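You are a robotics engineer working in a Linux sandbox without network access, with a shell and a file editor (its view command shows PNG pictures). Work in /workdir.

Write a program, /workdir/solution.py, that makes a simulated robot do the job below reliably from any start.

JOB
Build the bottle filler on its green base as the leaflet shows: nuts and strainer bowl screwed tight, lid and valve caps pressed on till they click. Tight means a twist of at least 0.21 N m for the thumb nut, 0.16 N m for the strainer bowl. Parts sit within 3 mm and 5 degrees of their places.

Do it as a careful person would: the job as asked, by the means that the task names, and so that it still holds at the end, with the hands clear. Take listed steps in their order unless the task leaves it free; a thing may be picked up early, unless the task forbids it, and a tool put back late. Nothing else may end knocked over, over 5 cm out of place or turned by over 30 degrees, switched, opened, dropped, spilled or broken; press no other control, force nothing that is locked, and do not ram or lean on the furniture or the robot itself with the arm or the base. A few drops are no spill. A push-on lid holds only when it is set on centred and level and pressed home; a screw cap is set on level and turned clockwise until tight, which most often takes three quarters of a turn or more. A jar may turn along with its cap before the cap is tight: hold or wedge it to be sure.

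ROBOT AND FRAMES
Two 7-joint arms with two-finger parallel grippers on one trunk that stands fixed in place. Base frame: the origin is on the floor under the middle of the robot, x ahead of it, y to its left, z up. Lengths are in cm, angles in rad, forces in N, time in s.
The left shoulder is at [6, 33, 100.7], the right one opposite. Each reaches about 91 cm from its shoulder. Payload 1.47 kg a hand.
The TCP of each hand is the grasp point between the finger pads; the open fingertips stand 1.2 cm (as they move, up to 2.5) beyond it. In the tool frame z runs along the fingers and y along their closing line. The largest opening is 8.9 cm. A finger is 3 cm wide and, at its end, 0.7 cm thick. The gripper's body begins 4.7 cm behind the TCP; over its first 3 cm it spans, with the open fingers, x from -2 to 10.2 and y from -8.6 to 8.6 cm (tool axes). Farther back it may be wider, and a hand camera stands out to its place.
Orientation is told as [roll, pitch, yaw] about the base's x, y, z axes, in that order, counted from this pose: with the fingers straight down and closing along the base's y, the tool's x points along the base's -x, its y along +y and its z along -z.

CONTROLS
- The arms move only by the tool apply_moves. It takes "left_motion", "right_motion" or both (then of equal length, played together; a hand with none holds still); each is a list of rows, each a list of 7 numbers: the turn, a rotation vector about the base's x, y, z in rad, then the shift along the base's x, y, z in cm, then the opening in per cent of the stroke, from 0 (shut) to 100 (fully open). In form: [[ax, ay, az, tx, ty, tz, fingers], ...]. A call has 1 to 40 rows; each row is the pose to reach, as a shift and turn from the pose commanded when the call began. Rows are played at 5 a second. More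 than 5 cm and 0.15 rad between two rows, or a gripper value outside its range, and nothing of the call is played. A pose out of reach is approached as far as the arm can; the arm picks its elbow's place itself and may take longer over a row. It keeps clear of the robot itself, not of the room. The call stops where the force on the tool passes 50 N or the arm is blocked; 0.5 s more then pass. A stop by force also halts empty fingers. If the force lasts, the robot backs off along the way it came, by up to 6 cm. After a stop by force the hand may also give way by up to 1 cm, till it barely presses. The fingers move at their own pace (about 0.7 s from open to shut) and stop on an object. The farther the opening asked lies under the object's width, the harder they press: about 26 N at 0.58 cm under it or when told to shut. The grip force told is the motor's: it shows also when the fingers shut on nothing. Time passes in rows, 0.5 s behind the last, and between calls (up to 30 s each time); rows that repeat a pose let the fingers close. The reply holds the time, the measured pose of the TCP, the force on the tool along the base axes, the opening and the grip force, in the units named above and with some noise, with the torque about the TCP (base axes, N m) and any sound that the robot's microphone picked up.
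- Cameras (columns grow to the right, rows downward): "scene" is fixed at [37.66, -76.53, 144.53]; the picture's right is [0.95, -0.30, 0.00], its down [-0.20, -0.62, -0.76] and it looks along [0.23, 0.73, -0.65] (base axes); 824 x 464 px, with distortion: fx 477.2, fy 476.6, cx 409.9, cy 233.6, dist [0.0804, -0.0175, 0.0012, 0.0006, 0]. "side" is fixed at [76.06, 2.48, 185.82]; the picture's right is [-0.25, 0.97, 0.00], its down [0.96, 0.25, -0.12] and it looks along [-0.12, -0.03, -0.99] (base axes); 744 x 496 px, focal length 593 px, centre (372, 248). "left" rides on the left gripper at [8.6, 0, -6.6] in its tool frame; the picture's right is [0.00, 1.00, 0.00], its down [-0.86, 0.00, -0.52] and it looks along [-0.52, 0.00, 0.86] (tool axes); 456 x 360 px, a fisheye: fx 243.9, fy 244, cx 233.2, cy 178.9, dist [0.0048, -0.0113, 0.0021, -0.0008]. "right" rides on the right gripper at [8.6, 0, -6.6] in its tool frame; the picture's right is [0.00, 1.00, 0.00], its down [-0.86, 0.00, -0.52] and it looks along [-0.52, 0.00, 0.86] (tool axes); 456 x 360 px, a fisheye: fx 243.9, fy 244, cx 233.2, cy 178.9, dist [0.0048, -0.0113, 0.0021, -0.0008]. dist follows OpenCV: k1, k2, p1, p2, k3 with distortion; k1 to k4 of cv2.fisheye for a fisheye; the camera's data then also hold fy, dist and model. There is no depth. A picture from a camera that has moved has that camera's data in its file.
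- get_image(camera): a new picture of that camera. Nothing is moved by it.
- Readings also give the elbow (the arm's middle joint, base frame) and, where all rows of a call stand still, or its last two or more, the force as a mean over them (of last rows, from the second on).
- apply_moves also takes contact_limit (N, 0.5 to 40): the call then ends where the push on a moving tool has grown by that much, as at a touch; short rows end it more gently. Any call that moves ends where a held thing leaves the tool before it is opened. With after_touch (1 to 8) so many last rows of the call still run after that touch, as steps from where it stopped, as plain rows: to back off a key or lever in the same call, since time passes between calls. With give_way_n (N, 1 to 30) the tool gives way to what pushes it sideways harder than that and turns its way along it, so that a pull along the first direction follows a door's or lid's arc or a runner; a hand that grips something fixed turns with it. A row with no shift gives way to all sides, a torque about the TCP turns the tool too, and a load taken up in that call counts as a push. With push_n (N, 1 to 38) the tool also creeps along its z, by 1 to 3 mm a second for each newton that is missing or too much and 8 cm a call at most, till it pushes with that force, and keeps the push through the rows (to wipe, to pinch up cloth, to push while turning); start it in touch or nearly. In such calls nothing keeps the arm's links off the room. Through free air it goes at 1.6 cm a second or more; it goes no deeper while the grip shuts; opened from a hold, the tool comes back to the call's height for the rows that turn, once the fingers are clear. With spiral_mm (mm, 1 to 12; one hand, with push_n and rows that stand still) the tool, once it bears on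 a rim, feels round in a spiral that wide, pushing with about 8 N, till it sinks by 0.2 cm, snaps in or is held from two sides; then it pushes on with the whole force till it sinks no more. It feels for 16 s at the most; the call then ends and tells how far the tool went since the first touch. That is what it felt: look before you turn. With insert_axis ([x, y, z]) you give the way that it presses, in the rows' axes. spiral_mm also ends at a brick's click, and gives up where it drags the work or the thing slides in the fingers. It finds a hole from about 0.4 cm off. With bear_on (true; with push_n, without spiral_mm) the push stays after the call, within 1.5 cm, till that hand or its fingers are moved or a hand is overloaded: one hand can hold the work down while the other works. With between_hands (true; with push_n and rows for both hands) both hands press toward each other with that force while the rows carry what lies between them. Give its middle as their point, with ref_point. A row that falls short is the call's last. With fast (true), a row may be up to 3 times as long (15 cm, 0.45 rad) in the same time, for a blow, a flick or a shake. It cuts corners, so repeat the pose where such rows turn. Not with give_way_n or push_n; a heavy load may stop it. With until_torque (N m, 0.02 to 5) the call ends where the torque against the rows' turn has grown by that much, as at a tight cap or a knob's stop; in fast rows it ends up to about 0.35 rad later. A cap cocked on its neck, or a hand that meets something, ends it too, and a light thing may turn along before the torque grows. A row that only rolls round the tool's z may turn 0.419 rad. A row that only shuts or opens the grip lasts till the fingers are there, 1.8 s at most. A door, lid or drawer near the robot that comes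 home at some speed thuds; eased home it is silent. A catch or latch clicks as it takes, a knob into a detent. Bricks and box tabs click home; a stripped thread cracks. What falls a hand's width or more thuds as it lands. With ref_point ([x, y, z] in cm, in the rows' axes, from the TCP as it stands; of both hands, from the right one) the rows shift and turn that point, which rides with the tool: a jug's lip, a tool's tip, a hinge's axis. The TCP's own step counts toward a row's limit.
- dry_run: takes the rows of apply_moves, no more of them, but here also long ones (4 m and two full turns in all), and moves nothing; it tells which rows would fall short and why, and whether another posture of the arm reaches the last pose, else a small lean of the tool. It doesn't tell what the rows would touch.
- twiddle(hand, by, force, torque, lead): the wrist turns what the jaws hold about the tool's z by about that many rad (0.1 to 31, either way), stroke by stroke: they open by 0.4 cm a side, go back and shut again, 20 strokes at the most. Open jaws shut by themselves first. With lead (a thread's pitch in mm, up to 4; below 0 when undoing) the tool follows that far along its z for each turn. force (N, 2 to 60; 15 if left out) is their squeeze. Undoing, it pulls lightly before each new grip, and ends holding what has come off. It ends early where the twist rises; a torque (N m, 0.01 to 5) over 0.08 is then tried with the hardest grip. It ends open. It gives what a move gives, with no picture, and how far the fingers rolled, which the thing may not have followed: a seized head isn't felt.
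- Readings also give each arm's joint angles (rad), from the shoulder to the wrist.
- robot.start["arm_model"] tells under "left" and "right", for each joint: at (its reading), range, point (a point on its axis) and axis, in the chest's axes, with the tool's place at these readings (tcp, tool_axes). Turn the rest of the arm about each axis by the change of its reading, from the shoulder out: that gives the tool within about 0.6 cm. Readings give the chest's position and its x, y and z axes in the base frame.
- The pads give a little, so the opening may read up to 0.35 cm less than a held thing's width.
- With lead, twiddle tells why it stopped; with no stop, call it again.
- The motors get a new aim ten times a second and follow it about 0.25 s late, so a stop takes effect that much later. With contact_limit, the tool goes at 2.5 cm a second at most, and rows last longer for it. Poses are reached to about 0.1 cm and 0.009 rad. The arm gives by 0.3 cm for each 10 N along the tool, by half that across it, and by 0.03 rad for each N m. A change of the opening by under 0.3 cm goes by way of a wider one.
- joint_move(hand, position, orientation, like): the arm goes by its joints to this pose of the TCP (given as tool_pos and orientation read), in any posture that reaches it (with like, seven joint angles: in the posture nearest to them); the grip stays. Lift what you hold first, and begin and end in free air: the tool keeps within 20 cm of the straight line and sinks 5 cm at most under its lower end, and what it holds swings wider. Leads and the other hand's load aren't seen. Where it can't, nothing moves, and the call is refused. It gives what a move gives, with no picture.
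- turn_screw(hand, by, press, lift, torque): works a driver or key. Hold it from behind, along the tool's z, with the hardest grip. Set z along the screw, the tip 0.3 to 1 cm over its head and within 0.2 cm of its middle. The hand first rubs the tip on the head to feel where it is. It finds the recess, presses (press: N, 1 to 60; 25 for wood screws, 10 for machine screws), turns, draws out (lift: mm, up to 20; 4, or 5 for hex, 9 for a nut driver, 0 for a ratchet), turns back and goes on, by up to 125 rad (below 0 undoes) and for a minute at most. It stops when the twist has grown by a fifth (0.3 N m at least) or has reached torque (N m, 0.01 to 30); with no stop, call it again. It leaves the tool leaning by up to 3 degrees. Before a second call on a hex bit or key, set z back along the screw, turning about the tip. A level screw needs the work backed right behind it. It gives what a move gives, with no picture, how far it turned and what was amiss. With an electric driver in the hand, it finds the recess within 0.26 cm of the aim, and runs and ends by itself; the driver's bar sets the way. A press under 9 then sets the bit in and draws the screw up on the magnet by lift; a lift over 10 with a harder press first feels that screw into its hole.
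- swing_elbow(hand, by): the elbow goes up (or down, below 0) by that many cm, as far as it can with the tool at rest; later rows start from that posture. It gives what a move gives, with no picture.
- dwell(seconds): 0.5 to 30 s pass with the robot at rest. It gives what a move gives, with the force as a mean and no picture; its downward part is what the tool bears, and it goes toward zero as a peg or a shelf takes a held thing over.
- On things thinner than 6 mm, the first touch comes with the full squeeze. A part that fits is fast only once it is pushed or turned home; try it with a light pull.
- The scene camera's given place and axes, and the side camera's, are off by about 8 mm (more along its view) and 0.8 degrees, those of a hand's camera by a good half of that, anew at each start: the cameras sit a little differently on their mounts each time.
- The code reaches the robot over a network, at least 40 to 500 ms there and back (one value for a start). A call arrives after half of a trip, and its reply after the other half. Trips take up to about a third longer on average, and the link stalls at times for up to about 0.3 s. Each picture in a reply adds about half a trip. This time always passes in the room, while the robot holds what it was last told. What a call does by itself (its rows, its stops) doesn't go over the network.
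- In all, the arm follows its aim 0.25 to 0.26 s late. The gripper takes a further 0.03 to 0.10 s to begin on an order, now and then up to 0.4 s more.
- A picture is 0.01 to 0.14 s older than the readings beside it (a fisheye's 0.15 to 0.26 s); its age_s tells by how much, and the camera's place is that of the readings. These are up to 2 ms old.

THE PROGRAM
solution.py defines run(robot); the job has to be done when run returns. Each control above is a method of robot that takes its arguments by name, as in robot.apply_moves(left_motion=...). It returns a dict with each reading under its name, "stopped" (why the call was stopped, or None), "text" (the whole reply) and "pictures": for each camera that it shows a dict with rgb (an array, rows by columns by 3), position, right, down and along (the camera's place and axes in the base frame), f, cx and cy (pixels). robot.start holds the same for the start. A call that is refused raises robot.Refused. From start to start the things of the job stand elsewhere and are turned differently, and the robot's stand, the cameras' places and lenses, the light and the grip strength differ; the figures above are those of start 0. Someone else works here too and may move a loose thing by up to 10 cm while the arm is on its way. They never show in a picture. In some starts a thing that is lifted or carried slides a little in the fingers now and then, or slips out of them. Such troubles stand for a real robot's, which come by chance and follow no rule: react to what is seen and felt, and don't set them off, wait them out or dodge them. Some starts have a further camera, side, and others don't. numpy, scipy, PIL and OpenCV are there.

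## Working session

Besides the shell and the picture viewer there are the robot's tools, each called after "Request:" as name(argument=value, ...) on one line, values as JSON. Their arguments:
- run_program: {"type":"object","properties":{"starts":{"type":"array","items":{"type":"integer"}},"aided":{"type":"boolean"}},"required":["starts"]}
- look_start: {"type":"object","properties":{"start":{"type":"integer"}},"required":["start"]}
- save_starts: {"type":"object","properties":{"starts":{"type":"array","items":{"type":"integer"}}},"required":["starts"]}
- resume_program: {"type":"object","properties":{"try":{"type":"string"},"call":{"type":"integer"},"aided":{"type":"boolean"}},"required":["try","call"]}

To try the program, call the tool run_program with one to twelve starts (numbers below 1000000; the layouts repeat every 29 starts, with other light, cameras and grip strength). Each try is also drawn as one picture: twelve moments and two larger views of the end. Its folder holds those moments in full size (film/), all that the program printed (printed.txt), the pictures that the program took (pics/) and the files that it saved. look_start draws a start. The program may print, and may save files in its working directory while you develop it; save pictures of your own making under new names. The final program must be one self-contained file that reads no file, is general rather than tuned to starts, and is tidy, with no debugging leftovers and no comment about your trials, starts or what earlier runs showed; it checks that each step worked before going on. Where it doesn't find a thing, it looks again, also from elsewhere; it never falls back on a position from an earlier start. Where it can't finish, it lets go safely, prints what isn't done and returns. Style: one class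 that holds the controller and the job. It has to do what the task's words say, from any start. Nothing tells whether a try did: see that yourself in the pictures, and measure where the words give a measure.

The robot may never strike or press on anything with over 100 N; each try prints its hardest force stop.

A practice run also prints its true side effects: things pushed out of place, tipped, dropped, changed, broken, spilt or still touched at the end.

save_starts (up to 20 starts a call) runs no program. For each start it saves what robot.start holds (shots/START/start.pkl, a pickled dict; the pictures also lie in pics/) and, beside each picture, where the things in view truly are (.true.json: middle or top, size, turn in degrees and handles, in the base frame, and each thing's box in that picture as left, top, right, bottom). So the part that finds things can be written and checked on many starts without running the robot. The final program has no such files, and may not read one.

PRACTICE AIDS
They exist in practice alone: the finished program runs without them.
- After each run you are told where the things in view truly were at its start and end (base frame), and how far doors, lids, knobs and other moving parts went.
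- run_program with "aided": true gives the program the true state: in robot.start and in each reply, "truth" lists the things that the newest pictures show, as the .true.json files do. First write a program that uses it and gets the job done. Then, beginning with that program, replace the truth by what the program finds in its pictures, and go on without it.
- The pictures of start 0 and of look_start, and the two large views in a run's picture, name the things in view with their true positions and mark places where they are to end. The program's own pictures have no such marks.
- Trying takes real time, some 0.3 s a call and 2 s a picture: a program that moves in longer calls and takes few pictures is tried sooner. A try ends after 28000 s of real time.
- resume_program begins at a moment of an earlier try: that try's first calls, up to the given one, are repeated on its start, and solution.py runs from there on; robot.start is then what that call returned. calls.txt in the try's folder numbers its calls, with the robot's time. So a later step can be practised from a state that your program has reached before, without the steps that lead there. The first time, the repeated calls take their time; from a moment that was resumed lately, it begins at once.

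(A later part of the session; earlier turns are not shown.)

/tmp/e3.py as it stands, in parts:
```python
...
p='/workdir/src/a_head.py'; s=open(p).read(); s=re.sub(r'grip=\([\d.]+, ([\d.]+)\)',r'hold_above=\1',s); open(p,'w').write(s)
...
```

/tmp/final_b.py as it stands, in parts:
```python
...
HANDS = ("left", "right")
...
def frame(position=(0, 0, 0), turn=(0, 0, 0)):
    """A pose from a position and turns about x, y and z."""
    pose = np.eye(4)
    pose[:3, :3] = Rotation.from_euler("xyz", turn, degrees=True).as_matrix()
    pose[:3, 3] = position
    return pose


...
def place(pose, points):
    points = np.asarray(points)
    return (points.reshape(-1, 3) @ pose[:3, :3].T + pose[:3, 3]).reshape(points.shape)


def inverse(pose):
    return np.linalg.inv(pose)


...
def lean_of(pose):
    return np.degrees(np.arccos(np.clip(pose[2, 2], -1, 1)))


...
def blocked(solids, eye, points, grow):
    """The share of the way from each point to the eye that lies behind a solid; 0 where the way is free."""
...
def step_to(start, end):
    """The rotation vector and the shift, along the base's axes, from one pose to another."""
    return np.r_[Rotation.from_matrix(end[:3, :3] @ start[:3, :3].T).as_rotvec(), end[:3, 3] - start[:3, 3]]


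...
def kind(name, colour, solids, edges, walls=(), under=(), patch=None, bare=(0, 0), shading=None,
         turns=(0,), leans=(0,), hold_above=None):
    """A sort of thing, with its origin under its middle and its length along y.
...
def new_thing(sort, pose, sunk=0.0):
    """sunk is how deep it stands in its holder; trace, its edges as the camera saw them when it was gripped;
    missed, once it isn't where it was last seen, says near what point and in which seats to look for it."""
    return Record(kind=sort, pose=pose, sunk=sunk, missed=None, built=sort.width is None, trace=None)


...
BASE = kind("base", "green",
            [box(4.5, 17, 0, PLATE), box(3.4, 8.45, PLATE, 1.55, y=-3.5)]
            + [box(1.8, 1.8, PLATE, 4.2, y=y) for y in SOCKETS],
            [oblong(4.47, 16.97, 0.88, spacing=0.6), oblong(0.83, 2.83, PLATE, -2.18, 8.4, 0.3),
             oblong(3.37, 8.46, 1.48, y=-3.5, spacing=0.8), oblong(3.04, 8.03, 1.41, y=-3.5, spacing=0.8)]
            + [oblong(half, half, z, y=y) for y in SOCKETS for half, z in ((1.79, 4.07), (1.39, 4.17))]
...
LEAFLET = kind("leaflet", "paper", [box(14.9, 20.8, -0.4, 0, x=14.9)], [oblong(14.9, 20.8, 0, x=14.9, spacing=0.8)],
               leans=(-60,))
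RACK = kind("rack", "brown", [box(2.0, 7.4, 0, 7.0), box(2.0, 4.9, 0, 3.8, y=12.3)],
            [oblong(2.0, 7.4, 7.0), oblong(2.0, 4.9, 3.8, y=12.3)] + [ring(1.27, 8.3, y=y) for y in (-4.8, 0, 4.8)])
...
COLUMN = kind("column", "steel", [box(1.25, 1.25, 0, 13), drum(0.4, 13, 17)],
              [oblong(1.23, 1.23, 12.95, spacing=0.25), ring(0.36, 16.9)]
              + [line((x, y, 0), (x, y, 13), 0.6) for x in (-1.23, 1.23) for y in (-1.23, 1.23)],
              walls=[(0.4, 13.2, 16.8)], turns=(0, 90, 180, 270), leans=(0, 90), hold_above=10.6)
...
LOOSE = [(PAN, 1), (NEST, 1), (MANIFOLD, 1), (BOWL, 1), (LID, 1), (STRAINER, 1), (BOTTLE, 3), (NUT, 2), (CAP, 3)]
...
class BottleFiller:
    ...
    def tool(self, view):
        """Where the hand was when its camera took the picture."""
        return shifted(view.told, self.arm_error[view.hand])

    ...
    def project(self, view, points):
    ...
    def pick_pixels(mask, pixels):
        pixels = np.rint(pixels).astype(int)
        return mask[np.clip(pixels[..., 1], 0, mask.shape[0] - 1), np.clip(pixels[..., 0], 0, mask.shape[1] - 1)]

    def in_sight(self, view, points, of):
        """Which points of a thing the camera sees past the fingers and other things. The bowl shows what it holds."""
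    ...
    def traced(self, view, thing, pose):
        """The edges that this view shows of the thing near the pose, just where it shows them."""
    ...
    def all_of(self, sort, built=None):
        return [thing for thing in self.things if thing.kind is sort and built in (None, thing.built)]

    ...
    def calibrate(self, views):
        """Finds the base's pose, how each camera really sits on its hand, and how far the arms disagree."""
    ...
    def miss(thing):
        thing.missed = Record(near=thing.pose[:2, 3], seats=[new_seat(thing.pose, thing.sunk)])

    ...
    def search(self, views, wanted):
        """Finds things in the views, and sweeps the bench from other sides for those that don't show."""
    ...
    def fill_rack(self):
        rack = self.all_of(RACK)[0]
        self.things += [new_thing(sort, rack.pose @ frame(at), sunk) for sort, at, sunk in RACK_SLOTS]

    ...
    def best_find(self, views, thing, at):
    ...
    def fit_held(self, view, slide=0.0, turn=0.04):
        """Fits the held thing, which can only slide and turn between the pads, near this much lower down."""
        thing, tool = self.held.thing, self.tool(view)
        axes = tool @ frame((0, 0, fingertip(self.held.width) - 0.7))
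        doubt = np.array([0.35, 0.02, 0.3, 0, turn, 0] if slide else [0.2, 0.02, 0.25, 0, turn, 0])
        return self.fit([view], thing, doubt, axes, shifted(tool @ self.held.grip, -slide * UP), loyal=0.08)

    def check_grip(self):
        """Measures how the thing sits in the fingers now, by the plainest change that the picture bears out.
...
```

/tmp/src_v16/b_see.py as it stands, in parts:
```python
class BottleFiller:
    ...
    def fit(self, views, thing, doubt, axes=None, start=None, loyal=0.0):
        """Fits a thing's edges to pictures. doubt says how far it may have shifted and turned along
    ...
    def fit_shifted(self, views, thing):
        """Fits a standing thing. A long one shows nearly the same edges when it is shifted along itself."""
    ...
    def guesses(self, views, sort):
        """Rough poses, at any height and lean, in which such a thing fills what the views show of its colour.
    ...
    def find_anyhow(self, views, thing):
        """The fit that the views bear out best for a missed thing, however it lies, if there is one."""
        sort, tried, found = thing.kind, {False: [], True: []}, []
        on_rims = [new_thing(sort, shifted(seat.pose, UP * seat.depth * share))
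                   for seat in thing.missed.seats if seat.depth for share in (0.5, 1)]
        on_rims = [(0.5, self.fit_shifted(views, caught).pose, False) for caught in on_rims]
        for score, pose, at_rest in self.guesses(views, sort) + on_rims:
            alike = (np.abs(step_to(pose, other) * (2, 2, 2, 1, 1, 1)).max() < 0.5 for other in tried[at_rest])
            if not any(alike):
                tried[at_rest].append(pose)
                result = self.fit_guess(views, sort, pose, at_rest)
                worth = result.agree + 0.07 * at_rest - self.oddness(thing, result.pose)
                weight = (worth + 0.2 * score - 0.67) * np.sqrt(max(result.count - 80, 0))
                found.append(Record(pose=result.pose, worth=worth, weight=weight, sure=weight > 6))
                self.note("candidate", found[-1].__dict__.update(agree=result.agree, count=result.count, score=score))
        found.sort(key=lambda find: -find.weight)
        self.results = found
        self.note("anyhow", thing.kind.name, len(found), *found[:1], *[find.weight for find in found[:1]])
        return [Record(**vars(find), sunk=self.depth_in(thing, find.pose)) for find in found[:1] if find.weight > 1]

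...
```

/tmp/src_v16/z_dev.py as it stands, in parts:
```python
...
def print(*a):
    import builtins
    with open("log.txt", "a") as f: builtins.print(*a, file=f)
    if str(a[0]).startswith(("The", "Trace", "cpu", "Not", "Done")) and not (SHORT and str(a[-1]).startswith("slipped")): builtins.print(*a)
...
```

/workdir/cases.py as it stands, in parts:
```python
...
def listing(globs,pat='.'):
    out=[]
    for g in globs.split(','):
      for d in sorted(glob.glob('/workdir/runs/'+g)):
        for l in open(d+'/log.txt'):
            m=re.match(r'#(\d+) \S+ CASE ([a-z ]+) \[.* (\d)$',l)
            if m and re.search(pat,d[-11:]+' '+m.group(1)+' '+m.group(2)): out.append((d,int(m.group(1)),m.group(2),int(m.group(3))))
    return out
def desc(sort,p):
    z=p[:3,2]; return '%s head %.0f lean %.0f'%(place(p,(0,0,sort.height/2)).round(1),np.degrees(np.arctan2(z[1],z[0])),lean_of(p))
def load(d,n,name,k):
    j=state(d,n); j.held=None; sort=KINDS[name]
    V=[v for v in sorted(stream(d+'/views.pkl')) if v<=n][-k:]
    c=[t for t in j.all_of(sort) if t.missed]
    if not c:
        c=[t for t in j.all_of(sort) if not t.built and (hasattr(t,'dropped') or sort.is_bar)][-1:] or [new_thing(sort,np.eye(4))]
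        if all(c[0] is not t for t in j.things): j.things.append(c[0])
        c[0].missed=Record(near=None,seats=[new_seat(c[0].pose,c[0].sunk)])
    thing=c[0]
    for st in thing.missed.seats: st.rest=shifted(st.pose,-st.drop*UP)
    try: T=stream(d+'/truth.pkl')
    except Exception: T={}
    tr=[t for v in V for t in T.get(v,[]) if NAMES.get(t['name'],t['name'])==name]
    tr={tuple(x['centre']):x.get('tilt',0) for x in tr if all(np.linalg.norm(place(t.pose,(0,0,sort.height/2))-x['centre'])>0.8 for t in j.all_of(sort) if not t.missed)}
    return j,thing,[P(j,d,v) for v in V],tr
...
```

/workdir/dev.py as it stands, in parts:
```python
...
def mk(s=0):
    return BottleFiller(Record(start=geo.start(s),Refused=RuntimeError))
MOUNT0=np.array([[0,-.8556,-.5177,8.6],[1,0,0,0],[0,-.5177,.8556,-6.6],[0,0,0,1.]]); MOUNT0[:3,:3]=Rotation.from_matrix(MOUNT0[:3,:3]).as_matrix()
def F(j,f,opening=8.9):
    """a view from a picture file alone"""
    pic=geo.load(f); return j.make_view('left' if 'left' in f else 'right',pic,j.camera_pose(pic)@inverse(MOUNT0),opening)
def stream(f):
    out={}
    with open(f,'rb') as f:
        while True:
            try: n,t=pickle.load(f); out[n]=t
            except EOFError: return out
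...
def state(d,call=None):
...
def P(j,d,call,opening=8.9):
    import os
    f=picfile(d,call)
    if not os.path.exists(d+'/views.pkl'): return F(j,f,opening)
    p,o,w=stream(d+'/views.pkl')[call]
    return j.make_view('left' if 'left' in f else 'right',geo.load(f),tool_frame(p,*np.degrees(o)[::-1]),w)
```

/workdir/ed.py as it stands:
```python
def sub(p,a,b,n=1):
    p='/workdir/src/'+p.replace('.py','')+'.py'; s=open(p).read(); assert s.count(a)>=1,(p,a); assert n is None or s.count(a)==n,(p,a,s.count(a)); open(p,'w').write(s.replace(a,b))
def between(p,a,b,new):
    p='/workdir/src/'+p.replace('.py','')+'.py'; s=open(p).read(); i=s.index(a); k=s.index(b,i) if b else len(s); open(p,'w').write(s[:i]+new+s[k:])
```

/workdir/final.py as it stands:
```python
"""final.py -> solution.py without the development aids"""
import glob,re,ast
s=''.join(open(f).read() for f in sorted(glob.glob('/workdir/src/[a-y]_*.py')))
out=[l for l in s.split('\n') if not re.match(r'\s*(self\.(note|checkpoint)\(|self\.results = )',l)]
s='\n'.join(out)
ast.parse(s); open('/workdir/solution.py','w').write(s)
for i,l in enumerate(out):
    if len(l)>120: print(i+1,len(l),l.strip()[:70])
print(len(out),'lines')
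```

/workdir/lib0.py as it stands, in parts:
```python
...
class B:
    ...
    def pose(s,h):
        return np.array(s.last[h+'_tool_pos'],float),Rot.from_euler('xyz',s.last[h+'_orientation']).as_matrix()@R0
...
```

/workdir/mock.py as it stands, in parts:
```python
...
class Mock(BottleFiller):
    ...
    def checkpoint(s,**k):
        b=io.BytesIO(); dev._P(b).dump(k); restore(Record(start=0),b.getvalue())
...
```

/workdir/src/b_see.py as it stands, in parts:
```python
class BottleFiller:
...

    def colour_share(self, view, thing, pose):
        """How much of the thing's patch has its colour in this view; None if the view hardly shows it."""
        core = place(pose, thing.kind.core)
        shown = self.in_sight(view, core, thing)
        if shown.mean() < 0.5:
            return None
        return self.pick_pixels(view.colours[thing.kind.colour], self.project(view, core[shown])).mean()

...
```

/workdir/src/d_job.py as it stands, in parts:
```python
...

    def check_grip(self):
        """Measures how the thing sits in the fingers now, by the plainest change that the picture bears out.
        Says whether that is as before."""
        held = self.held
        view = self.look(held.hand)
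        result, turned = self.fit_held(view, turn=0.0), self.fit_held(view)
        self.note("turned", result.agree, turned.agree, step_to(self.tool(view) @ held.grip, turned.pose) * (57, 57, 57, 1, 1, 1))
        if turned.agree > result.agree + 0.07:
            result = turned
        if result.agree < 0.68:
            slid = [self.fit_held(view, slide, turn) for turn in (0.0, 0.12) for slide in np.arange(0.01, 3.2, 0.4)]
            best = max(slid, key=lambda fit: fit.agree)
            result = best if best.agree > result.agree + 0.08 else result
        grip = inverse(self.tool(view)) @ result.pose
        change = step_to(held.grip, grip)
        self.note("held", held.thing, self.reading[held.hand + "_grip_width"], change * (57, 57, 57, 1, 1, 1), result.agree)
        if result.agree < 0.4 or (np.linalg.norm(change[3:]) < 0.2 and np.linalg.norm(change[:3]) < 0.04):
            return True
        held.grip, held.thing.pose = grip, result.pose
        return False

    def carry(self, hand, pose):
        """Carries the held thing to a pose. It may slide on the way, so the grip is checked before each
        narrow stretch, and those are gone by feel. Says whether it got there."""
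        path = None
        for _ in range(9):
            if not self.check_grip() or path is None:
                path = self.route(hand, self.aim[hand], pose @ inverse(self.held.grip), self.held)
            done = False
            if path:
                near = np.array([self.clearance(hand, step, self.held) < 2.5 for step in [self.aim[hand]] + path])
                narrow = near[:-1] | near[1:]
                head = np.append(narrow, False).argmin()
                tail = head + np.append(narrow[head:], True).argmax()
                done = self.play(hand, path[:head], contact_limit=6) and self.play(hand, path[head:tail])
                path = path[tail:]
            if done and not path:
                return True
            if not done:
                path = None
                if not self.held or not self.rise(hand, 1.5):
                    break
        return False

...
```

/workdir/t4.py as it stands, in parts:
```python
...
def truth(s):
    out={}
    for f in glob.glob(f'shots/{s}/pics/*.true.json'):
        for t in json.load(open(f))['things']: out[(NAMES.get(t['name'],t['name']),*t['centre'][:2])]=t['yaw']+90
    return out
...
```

View /workdir/v/a.png

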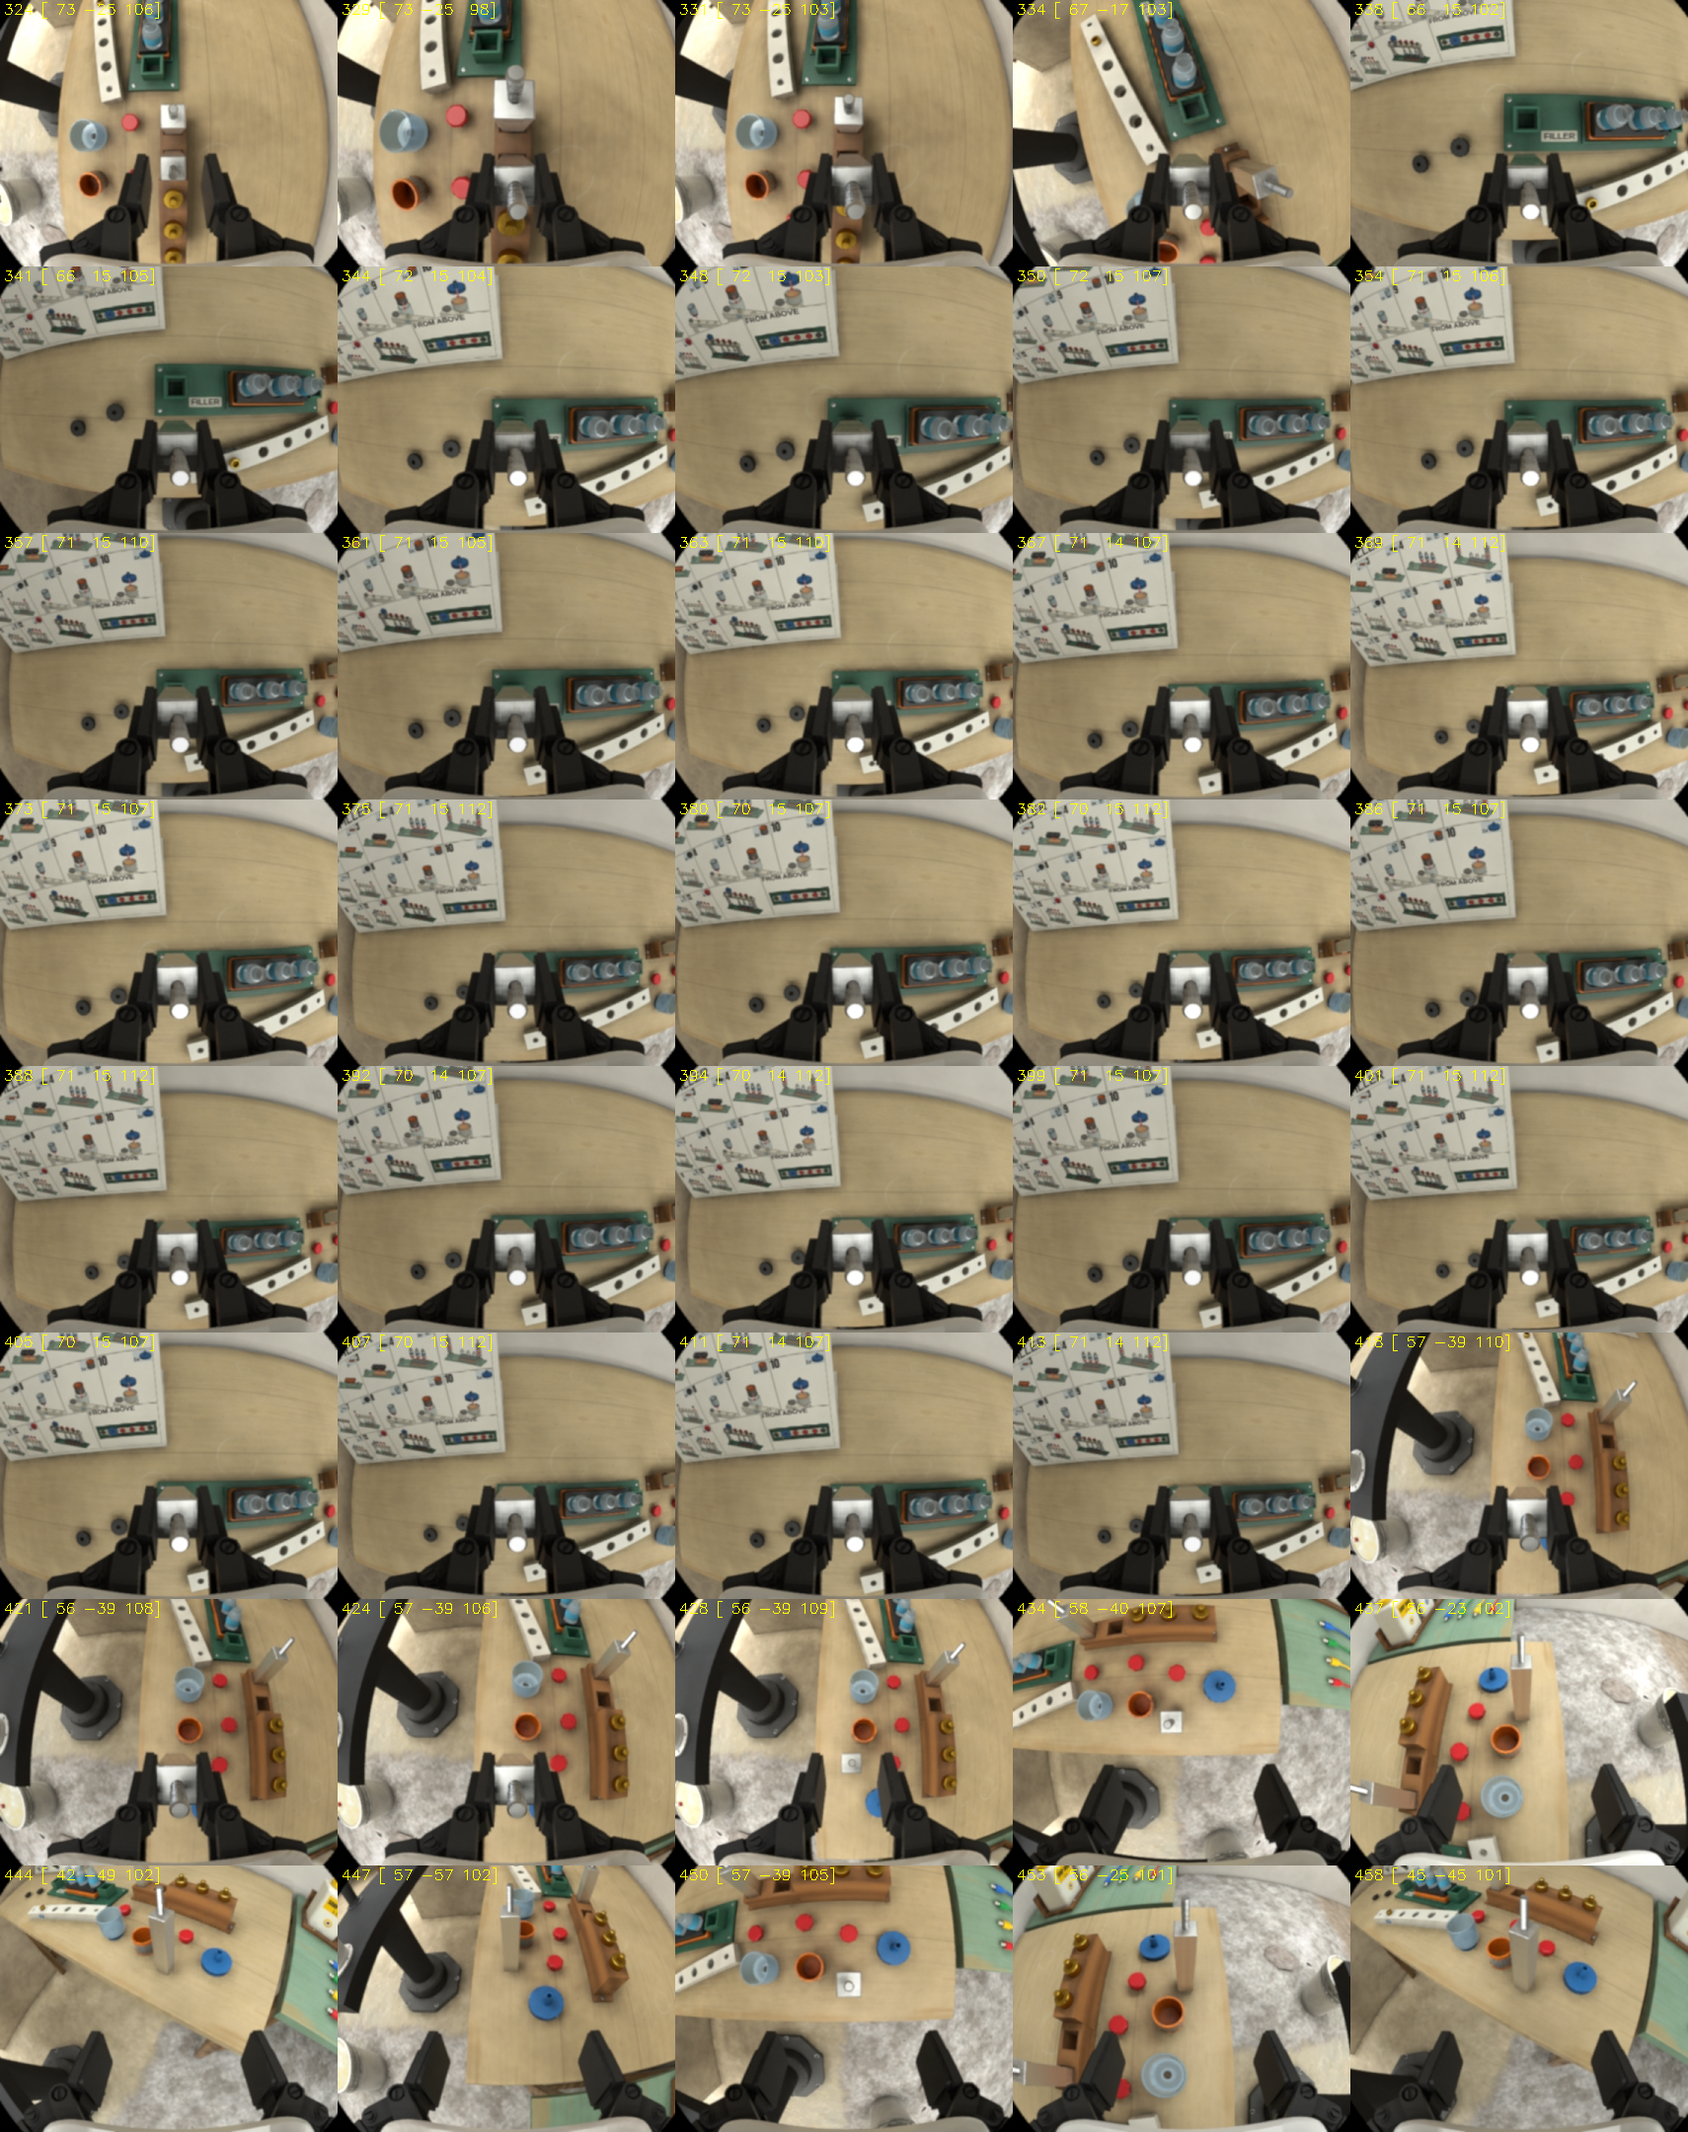

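View /workdir/v/b.png

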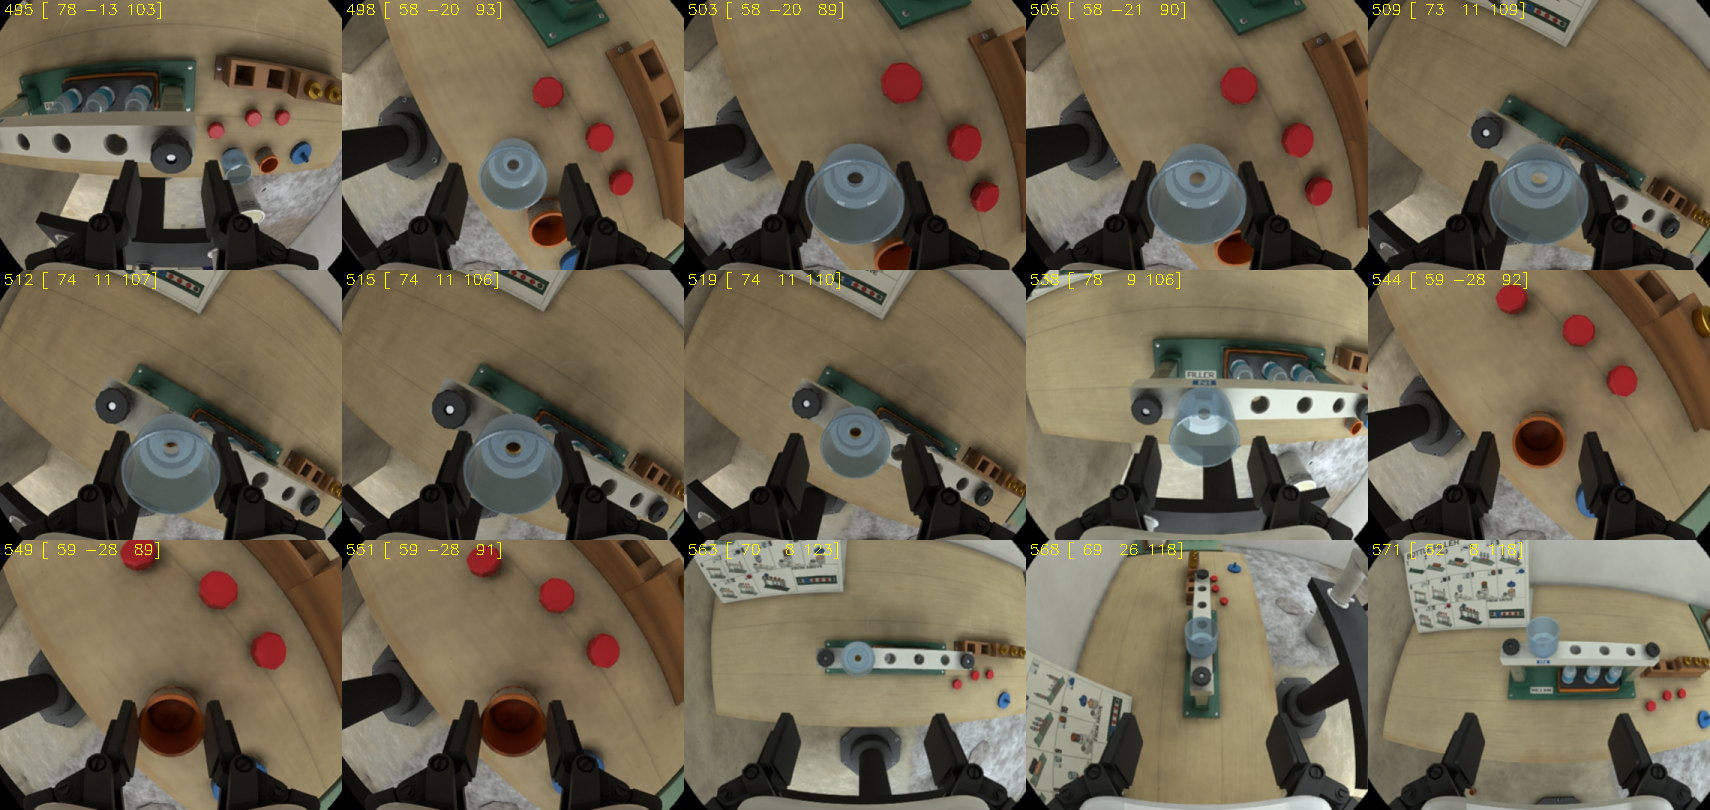

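View /workdir/v/c.png

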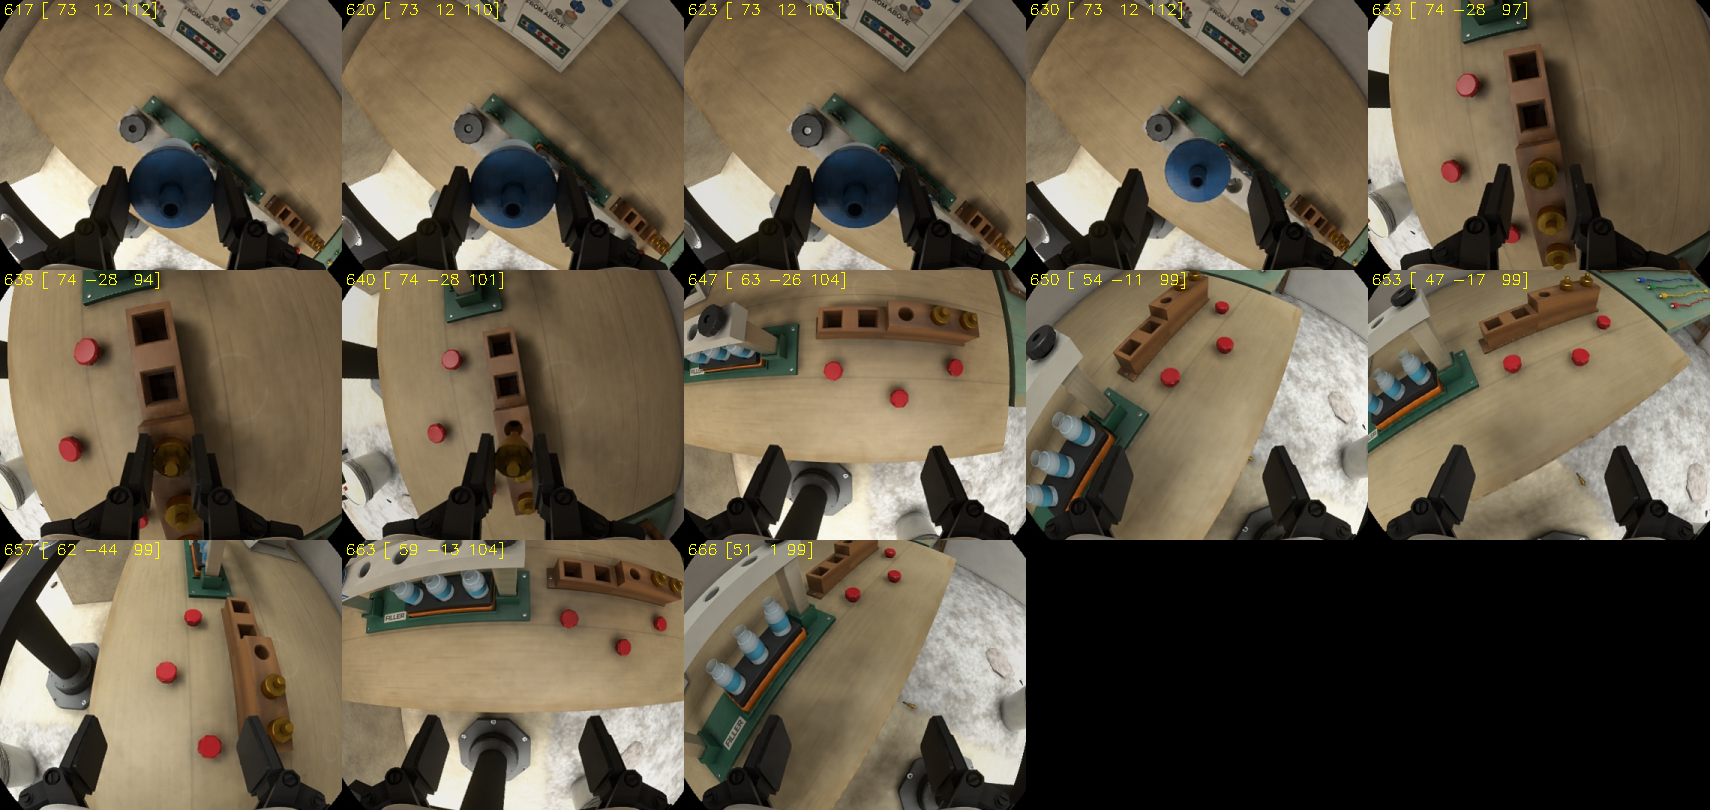

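```bash
cd /workdir && export OMP_NUM_THREADS=1 OPENBLAS_NUM_THREADS=1; cat rp.py | head -50; tail -12 dev.py; cat > /tmp/g126.py <<'E'
import sys; sys.path.insert(0,'/workdir')
from dev import *
import os
d='/workdir/runs/043_start126/pics/'
fs=sorted(glob.glob(d+'*.png'),key=lambda f:int(f.split('/')[-1].split('_')[0])); fs=[f for f in fs if not f.split('/')[-1].startswith('000')]
j=mk(0); j.note=lambda *a:None; j.mount={h:MOUNT0.copy() for h in HANDS}
V=[F(j,f) for f in fs[:15]]; views=V[:7]
j.search(views,[(BASE,1),(RACK,1)]); j.base=j.all_of(BASE)[0]; j.fill_rack(); print(j.calibrate(V)); j.things=[j.base]
j.search(views,[(LEAFLET,1),(RACK,1)]); j.fill_rack(); j.search(views,LOOSE); print(j.base.pose[:3,3])
os.chdir('/workdir/runs/043_start126'); j.robot.n=53; j.checkpoint()
E
python3 /tmp/g126.py
```

```text
"""rp.py RUN START [call]: the planner from a saved state"""
from mc import *
j=state(rundir(int(sys.argv[1]),int(sys.argv[2])),int(sys.argv[3]) if len(sys.argv)>3 else None); j.__class__=M2; j.moves=[]; j.held=None; j.robot=Fake(j); j.reading=j.robot.reply()
for t in j.things: t.missed=None
name,step=list(j.steps())[j.done]; t0=time.process_time()
if name=='spout':
    for t in j.all_of(SPOUT):
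        if t.sunk>5: t.built=True
try: step()
except RuntimeError as e: print(repr(e))
print(name,j.moves,'cpu %.0f'%(time.process_time()-t0))
    if hasattr(j,'mount_error'): j.mount={h:MOUNT0@j.mount_error[h] for h in HANDS}; j.snapped=False
    return j
def picfile(d,call):
    calls=[int(l.split()[0]) for l in open(d+'/calls.txt') if 'get_image' in l]
    fs=[f for f in sorted(glob.glob(d+'/pics/*.png'),key=lambda f:int(f.split('/')[-1].split('_')[0])) if '/000_' not in f]
    return fs[calls.index(call)-(len(calls)-len(fs))]
def P(j,d,call,opening=8.9):
    import os
    f=picfile(d,call)
    if not os.path.exists(d+'/views.pkl'): return F(j,f,opening)
    p,o,w=stream(d+'/views.pkl')[call]
    return j.make_view('left' if 'left' in f else 'right',geo.load(f),tool_frame(p,*np.degrees(o)[::-1]),w)
True
[69.44  1.04 73.97]
Trace checkpoint Can't pickle <function <lambda> at 0x7f5ecddd1580>: attribute lookup <lambda> on __main__ failed
```

```bash
cd /workdir && export OMP_NUM_THREADS=1 OPENBLAS_NUM_THREADS=1 && sed -i 's/j.robot.n=53;/j.robot.n=53; del j.note;/' /tmp/g126.py && python3 /tmp/g126.py && python3 - <<'E'
from ed import *
sub('b_see','''    def colour_share(self''','''    def looks(self, view, thing, pose):
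        """The points on the thing's surface that this view shows, and their tones."""
        points, normals = np.hsplit(thing.kind.shell, 2)
        eye = place(inverse(pose), self.eye(view)[:3, 3])
        facing = ((eye - points) * normals).sum(1) > 0.4 * np.linalg.norm(eye - points, axis=1)
        points = points[facing & (blocked(thing.kind.solids, eye, points, -0.05) == 0)]
        points = points[self.in_sight(view, place(pose, points), thing)]
        return points, self.pick_pixels(view.tone, self.project(view, place(pose, points)))

    def unlikeness(self, view, looks, pose):
        """How much a thing at this pose differs from its earlier looks, apart from being lighter or darker."""
        points, tones = looks
        change = self.pick_pixels(view.tone, self.project(view, place(pose, points))) - tones
        return np.abs(change - np.median(change)).mean() if len(points) else 0.0

    def colour_share(self''')
E
cat > /tmp/slide.py <<'E'
import sys,re; sys.path.insert(0,'/workdir')
from dev import *
from multiprocessing import Pool
def holds():
    out=[]
    for d in sorted(glob.glob('/workdir/runs/03[2478]_*')+glob.glob('/workdir/runs/040_*')):
        cur=None
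        for l in open(d+'/log.txt'):
            m=re.match(r'#(\d+) \S+ gripped (\S+) \S+ ([a-z ]+) \[.*\[\[([^\]]*)\] rpy \[([^\]]*)\]',l)
            if m:
                cur=dict(d=d,n=int(m[1]),w=float(m[2]),k=m[3],pose=frame(np.array(m[4].split(),float),np.array(m[5].split(),float)),calls=[],big=0,low=1); out.append(cur)
            elif 'gripped' in l: cur=None
            m=re.match(r'#(\d+) \S+ held .*\[([^\]]*)\] (\S+)$',l)
            if m and cur: cur['calls'].append(int(m[1])); cur['big']=max(cur['big'],np.linalg.norm(np.array(m[2].split(),float)[3:])); cur['low']=min(cur['low'],float(m[3]))
    return out
def one(h):
    d=h['d']; j=state(d,60); j.note=lambda *a:None; t=new_thing(KINDS[h['k']],h['pose']); j.things=[t]
    get=(lambda n:F(j,d+'/pics/%d_right.png'%n,2.45)) if '043' in d else (lambda n:P(j,d,n))
    try: T=stream(d+'/truth.pkl')
    except Exception: T={}
    v=get(h['n']); j.held=held=Record(thing=t,hand=v.hand,grip=inverse(j.tool(v))@t.pose,width=h['w'])
    seen=j.fit_held(v); looks=j.looks(v,t,seen.pose); t.trace=j.traced(v,t,seen.pose); out=[]
    for n in h['calls'][:9]:
        v=get(n); r,tu=j.fit_held(v,turn=0.),j.fit_held(v)
        if tu.agree>r.agree+.07: r=tu
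        old=j.tool(v)@held.grip; near=r
        if r.agree<.68:
            b=max([j.fit_held(v,s,u) for u in (0,.12) for s in np.arange(.01,3.2,.4)],key=lambda f:f.agree)
            if b.agree>r.agree+.08: r=b
        top=(0,0,t.kind.hold_above+1); ch=np.linalg.norm(place(r.pose,top)-place(old,top))
        def err(p):
            c=place(p,(0,0,t.kind.height/2)); return min([np.linalg.norm(c-x['centre']) for x in T.get(n,[]) if NAMES.get(x['name'],x['name'])==h['k']],default=9)
        if ch>.3 or lean_of(inverse(old)@r.pose)>3: out.append('%s %d %s move %.1f turn %.0f a %.2f>%.2f unlike %.1f>%.1f (n%d) err %.1f>%.1f'%(d[-11:].replace('_start','/'),n,h['k'][-6:],ch,lean_of(inverse(old)@r.pose),near.agree,r.agree,j.unlikeness(v,looks,old),j.unlikeness(v,looks,r.pose),len(looks[0]),min(err(old),9),min(err(r.pose),9)))
        c=step_to(old,r.pose)
        if '043' not in d and (np.linalg.norm(c[3:])>.2 or np.linalg.norm(c[:3])>.04): held.grip=inverse(j.tool(v))@r.pose
    return '\n'.join(out)
if __name__=='__main__':
    A=holds(); H=[h for h in A if h['big']>.45][:60]; print(len(A),len(H))
    H=[dict(d='/workdir/runs/043_start126',n=329,w=2.45,k='column',pose=frame((73,-27.7,74.6)),calls=[331,334,338,341,344,348,350,354,361])]+H
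    with Pool(2) as p:
        for l in p.imap(one,H):
            if l: print(l,flush=True)
E
time timeout 200 python3 /tmp/slide.py
```

```text
True
[69.44  1.04 73.97]
982 9
43/126 348 column move 2.8 turn 0 a 0.57>0.68 unlike 29.0>28.2 (n78) err 9.0>9.0
037/86 67 ip pan move 0.8 turn 0 a 0.86>0.86 unlike 17.4>12.1 (n846) err 0.8>0.0
037/90 67 ip pan move 0.6 turn 2 a 0.95>0.95 unlike 16.6>8.9 (n921) err 0.7>0.1
037/90 121 e nest move 0.8 turn 3 a 0.63>0.63 unlike 25.9>8.0 (n606) err 1.6>1.0
38/100 176 bottle move 0.6 turn 0 a 0.76>0.76 unlike 21.2>10.6 (n234) err 0.7>0.2
038/98 67 ip pan move 0.5 turn 2 a 0.95>0.95 unlike 14.1>8.7 (n921) err 0.6>0.1
038/98 92 e nest move 0.6 turn 0 a 0.85>0.85 unlike 23.0>17.8 (n604) err 0.6>0.0
40/106 596 column move 0.2 turn 10 a 0.77>0.77 unlike 40.6>42.4 (n283) err 4.0>4.0
40/106 599 column move 0.1 turn 3 a 0.79>0.79 unlike 42.1>41.5 (n283) err 3.9>4.0
40/106 602 column move 0.4 turn 7 a 0.38>0.49 unlike 46.8>47.2 (n283) err 3.8>4.1
40/106 604 column move 0.3 turn 0 a 0.55>0.55 unlike 48.8>47.6 (n283) err 3.8>4.2
40/106 606 column move 0.3 turn 0 a 0.55>0.55 unlike 49.4>47.8 (n283) err 3.9>4.2
40/106 608 column move 0.3 turn 0 a 0.64>0.64 unlike 50.0>47.4 (n283) err 4.0>4.3
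40/106 610 column move 0.4 turn 0 a 0.57>0.57 unlike 49.0>45.3 (n283) err 4.0>4.3
40/106 613 column move 0.9 turn 10 a 0.43>0.57 unlike 46.0>46.3 (n283) err 3.3>3.9
40/106 679 column move 0.3 turn 2 a 0.83>0.83 unlike 12.1>9.7 (n530) err 1.4>1.2
40/107 580 column move 1.4 turn 4 a 0.93>0.93 unlike 19.6>20.5 (n466) err 0.5>0.6
real	0m3.775s
user	0m6.095s
sys	0m0.374s
```

```bash
cd /workdir && export OMP_NUM_THREADS=1 OPENBLAS_NUM_THREADS=1 && python3 - <<'E'
from ed import *
s=open('src/b_see.py').read(); a=s.index('    def looks(self'); b=s.index('    def colour_share(self'); open('src/b_see.py','w').write(s[:a]+s[b:])
sub('d_job','''    def check_grip(self):
        """Measures how the thing sits in the fingers now, by the plainest change that the picture bears out.
        Says whether that is as before."""
''','''    def check_grip(self, floor=-np.inf):
        """Measures how the thing sits in the fingers now, by the plainest change that the picture bears out
        and that leaves it above the floor of its seat. Says whether that is as before."""
''')
sub('d_job','''            best = max(slid, key=lambda fit: fit.agree)
            result = best if best.agree > result.agree + 0.08 else result
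''','''            gains = [fit.agree - result.agree - 0.07 * abs(fit.pose[2, 3] - result.pose[2, 3]) for fit in slid]
            result = slid[np.argmax(gains)] if max(gains) > 0.08 else result
''')
sub('d_job','''        if result.agree < 0.4 or (np.linalg.norm(change[3:]) < 0.2 and np.linalg.norm(change[:3]) < 0.04):
''','''        is_slight = np.linalg.norm(change[3:]) < 0.2 and np.linalg.norm(change[:3]) < 0.04
        if is_slight or result.agree < 0.4 or result.pose[2, 3] < floor - 0.4:
''')
sub('d_job','''        self.check_grip()
        pose = self.held.thing.pose
''','''        self.check_grip(seat.rest[2, 3])
        pose = self.held.thing.pose
''')
sub('b_see','''        for score, pose, at_rest in self.guesses(views, sort) + on_rims:
''','''        on_bench = [(0.5, self.fit_shifted(views, new_thing(sort, seat.rest)).pose, True)
                    for seat in thing.missed.seats if not seat.depth and round(lean_of(seat.rest), 1) in sort.leans]
        for score, pose, at_rest in self.guesses(views, sort) + on_rims + on_bench:
''')
s=open('/tmp/slide.py').read()
s=s.replace("looks=j.looks(v,t,seen.pose); ","looks=[[]]; j.unlikeness=lambda *a:0; ").replace("""key=lambda f:f.agree)
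            if b.agree>r.agree+.08: r=b""","""key=lambda f:f.agree-.07*abs(f.pose[2,3]-r.pose[2,3]))
            g=b.agree-r.agree-.07*abs(b.pose[2,3]-r.pose[2,3])
            if '043' in d: out.append('%d near %.2f gain %.2f'%(n,r.agree,g))
            if g>.08: r=b""").replace("if h['big']>.45][:60]","if h['big']<=.45 and h['low']<.68][:150]").replace("H=[dict(","H=4*[dict(")
open('/tmp/slide.py','w').write(s)
E
timeout 100 python3 /tmp/slide.py; cat > /tmp/f126.py <<'E'
import sys; sys.path.insert(0,'/workdir')
from cases import *
d='/workdir/runs/043_start126'
for ns in ((434,437,444,447),(450,453,458,464)):
    j=state(d); j.note=lambda *a:None; t=j.all_of(COLUMN)[0]; t.pose=frame((56.5,-38.0,j.bench)); t.sunk=0; j.miss(t)
    V=[F(j,d+'/pics/%d_right.png'%n) for n in ns]; f=j.best_find(V,t,np.array([56.5,-38,79.7]))
    print(f and (desc(COLUMN,f.pose),f.sure)); [print('  ',desc(COLUMN,r.pose),'W%.1f w%.2f a%.2f n%d s%.2f'%(r.weight,r.worth,r.agree,r.count,r.score)) for r in j.results[:4]]
E
python3 /tmp/f126.py; python3 falls.py 0[34] | grep -E "^(spout|strainer )" | grep -v "d(-\?0 -\?0)"
```

```text
982 22
338 near 0.65 gain 0.01
341 near 0.65 gain 0.01
344 near 0.65 gain 0.03
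348 near 0.57 gain 0.05
350 near 0.60 gain 0.04
338 near 0.65 gain 0.01
341 near 0.65 gain 0.01
344 near 0.65 gain 0.03
348 near 0.57 gain 0.05
350 near 0.60 gain 0.04
338 near 0.65 gain 0.01
341 near 0.65 gain 0.01
344 near 0.65 gain 0.03
348 near 0.57 gain 0.05
350 near 0.60 gain 0.04
338 near 0.65 gain 0.01
341 near 0.65 gain 0.01
344 near 0.65 gain 0.03
348 near 0.57 gain 0.05
350 near 0.60 gain 0.04
('[ 56.5 -38.5  82.5] head 0 lean 0', np.True_)
   [ 56.5 -38.5  82.5] head 0 lean 0 W7.0 w0.89 a0.82 n546 s0.50
   [76.7  2.1 76.5] head 55 lean 105 W0.2 w0.65 a0.65 n84 s0.52
   [76.4  2.5 77.4] head 57 lean 100 W0.0 w0.68 a0.91 n58 s0.52
   [71.9 -3.7 80.2] head 58 lean 105 W-0.0 w0.32 a0.93 n69 s0.49
('[ 56.6 -38.4  82.5] head 0 lean 0', np.False_)
   [ 56.6 -38.4  82.5] head 0 lean 0 W5.6 w0.85 a0.78 n475 s0.50
   [76.  16.5 74.2] head 53 lean 124 W-0.0 w-0.59 a0.78 n55 s0.40
   [75.8 16.8 74.5] head 64 lean 113 W-0.0 w0.15 a1.00 n51 s0.40
   [77.2 20.5 73. ] head -123 lean 82 W-0.0 w-0.25 a0.75 n73 s0.40
spout 03364 (63 3) h15 d(1 -4) l82
strainer 03364 [60.  9. 14.] LOST
strainer bowl 03365 (61 -3) h7 d(-1 -3) l90
spout 03365 (61 3) h17 d(3 -0) l82
spout 03365 (63 -8) h17 d(1 0) l82
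strainer 03473 (60 9) h14 d(-7 -11) l0
strainer bowl 03474 (62 9) h10 d(-7 -1) l90
spout 036_start79 [ 65. -33.  84.] LOST
spout 03784 (67 3) h19 d(-2 0) l82
spout 03786 (61 -23) h10 d(-2 -15) l82
strainer bowl 03787 (65 9) h21 d(-3 -0) l0
spout 03787 (67 3) h19 d(-4 -0) l78
strainer 03788 (61 9) h7 d(-4 -0) l0
spout 03791 (61 3) h10 d(2 -9) l82
strainer 03810 (58 -0) h3 d(0 -13) l0
strainer 03897 (61 9) h14 d(2 0) l0
spout 04010 (67 3) h19 d(-5 0) l82
spout 04010 (60 -42) h10 d(7 0) l82
spout 04010 (63 -51) h13 d(-1 1) l82
spout 04010 (67 3) h19 d(-4 0) l0
spout 04010 (65 -2) h19 d(-3 -3) l82
spout 04010 (68 -42) h10 d(5 0) l0
spout 04010 (61 -18) h10 d(0 -5) l82
spout 04010 (60 -31) h10 d(0 -7) l82
strainer 04010 [61.  9.  5.] LOST
strainer bowl 04010 (59 -2) h16 d(-2 -3) l90
spout 04010 (62 -3) h10 d(0 -6) l82
```

```bash
cd /workdir && export OMP_NUM_THREADS=1 OPENBLAS_NUM_THREADS=1 && grep -n "check_grip" mock.py mc.py | cut -c1-140; sed -i 's/def check_grip(\(self\|s\))/def check_grip(\1,*a)/' mock.py; python3 mock.py 034_start67 2>&1 | tail -3 | cut -c1-110; python3 final.py; cp solution.py /tmp/final_c.py; diff /tmp/final_b.py solution.py; rm -rf /tmp/src_v17; cp -r src /tmp/src_v17
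```

```text
 678 right valve cap [ 65. -27.] take [220.  10.] put [240.  10.] cost 9.3 -> [69. -2. 92.] cpu 3.4 len 56 hig
 709 right valve cap [ 65. -33.] take [190.  10.] put [260.  10.] cost 9.1 -> [69. -8. 92.] cpu 3.0 len 56 hig

2005 lines
907c907,909
<         for score, pose, at_rest in self.guesses(views, sort) + on_rims:
---
>         on_bench = [(0.5, self.fit_shifted(views, new_thing(sort, seat.rest)).pose, True)
>                     for seat in thing.missed.seats if not seat.depth and round(lean_of(seat.rest), 1) in sort.leans]
>         for score, pose, at_rest in self.guesses(views, sort) + on_rims + on_bench:
1667,1669c1669,1671
<     def check_grip(self):
<         """Measures how the thing sits in the fingers now, by the plainest change that the picture bears out.
<         Says whether that is as before."""
---
>     def check_grip(self, floor=-np.inf):
>         """Measures how the thing sits in the fingers now, by the plainest change that the picture bears out
>         and that leaves it above the floor of its seat. Says whether that is as before."""
1677,1678c1679,1680
<             best = max(slid, key=lambda fit: fit.agree)
<             result = best if best.agree > result.agree + 0.08 else result
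---
>             gains = [fit.agree - result.agree - 0.07 * abs(fit.pose[2, 3] - result.pose[2, 3]) for fit in slid]
>             result = slid[np.argmax(gains)] if max(gains) > 0.08 else result
1681c1683,1684
<         if result.agree < 0.4 or (np.linalg.norm(change[3:]) < 0.2 and np.linalg.norm(change[:3]) < 0.04):
---
>         is_slight = np.linalg.norm(change[3:]) < 0.2 and np.linalg.norm(change[:3]) < 0.04
>         if is_slight or result.agree < 0.4 or result.pose[2, 3] < floor - 0.4:
1711c1714
<         self.check_grip()
---
>         self.check_grip(seat.rest[2, 3])
```

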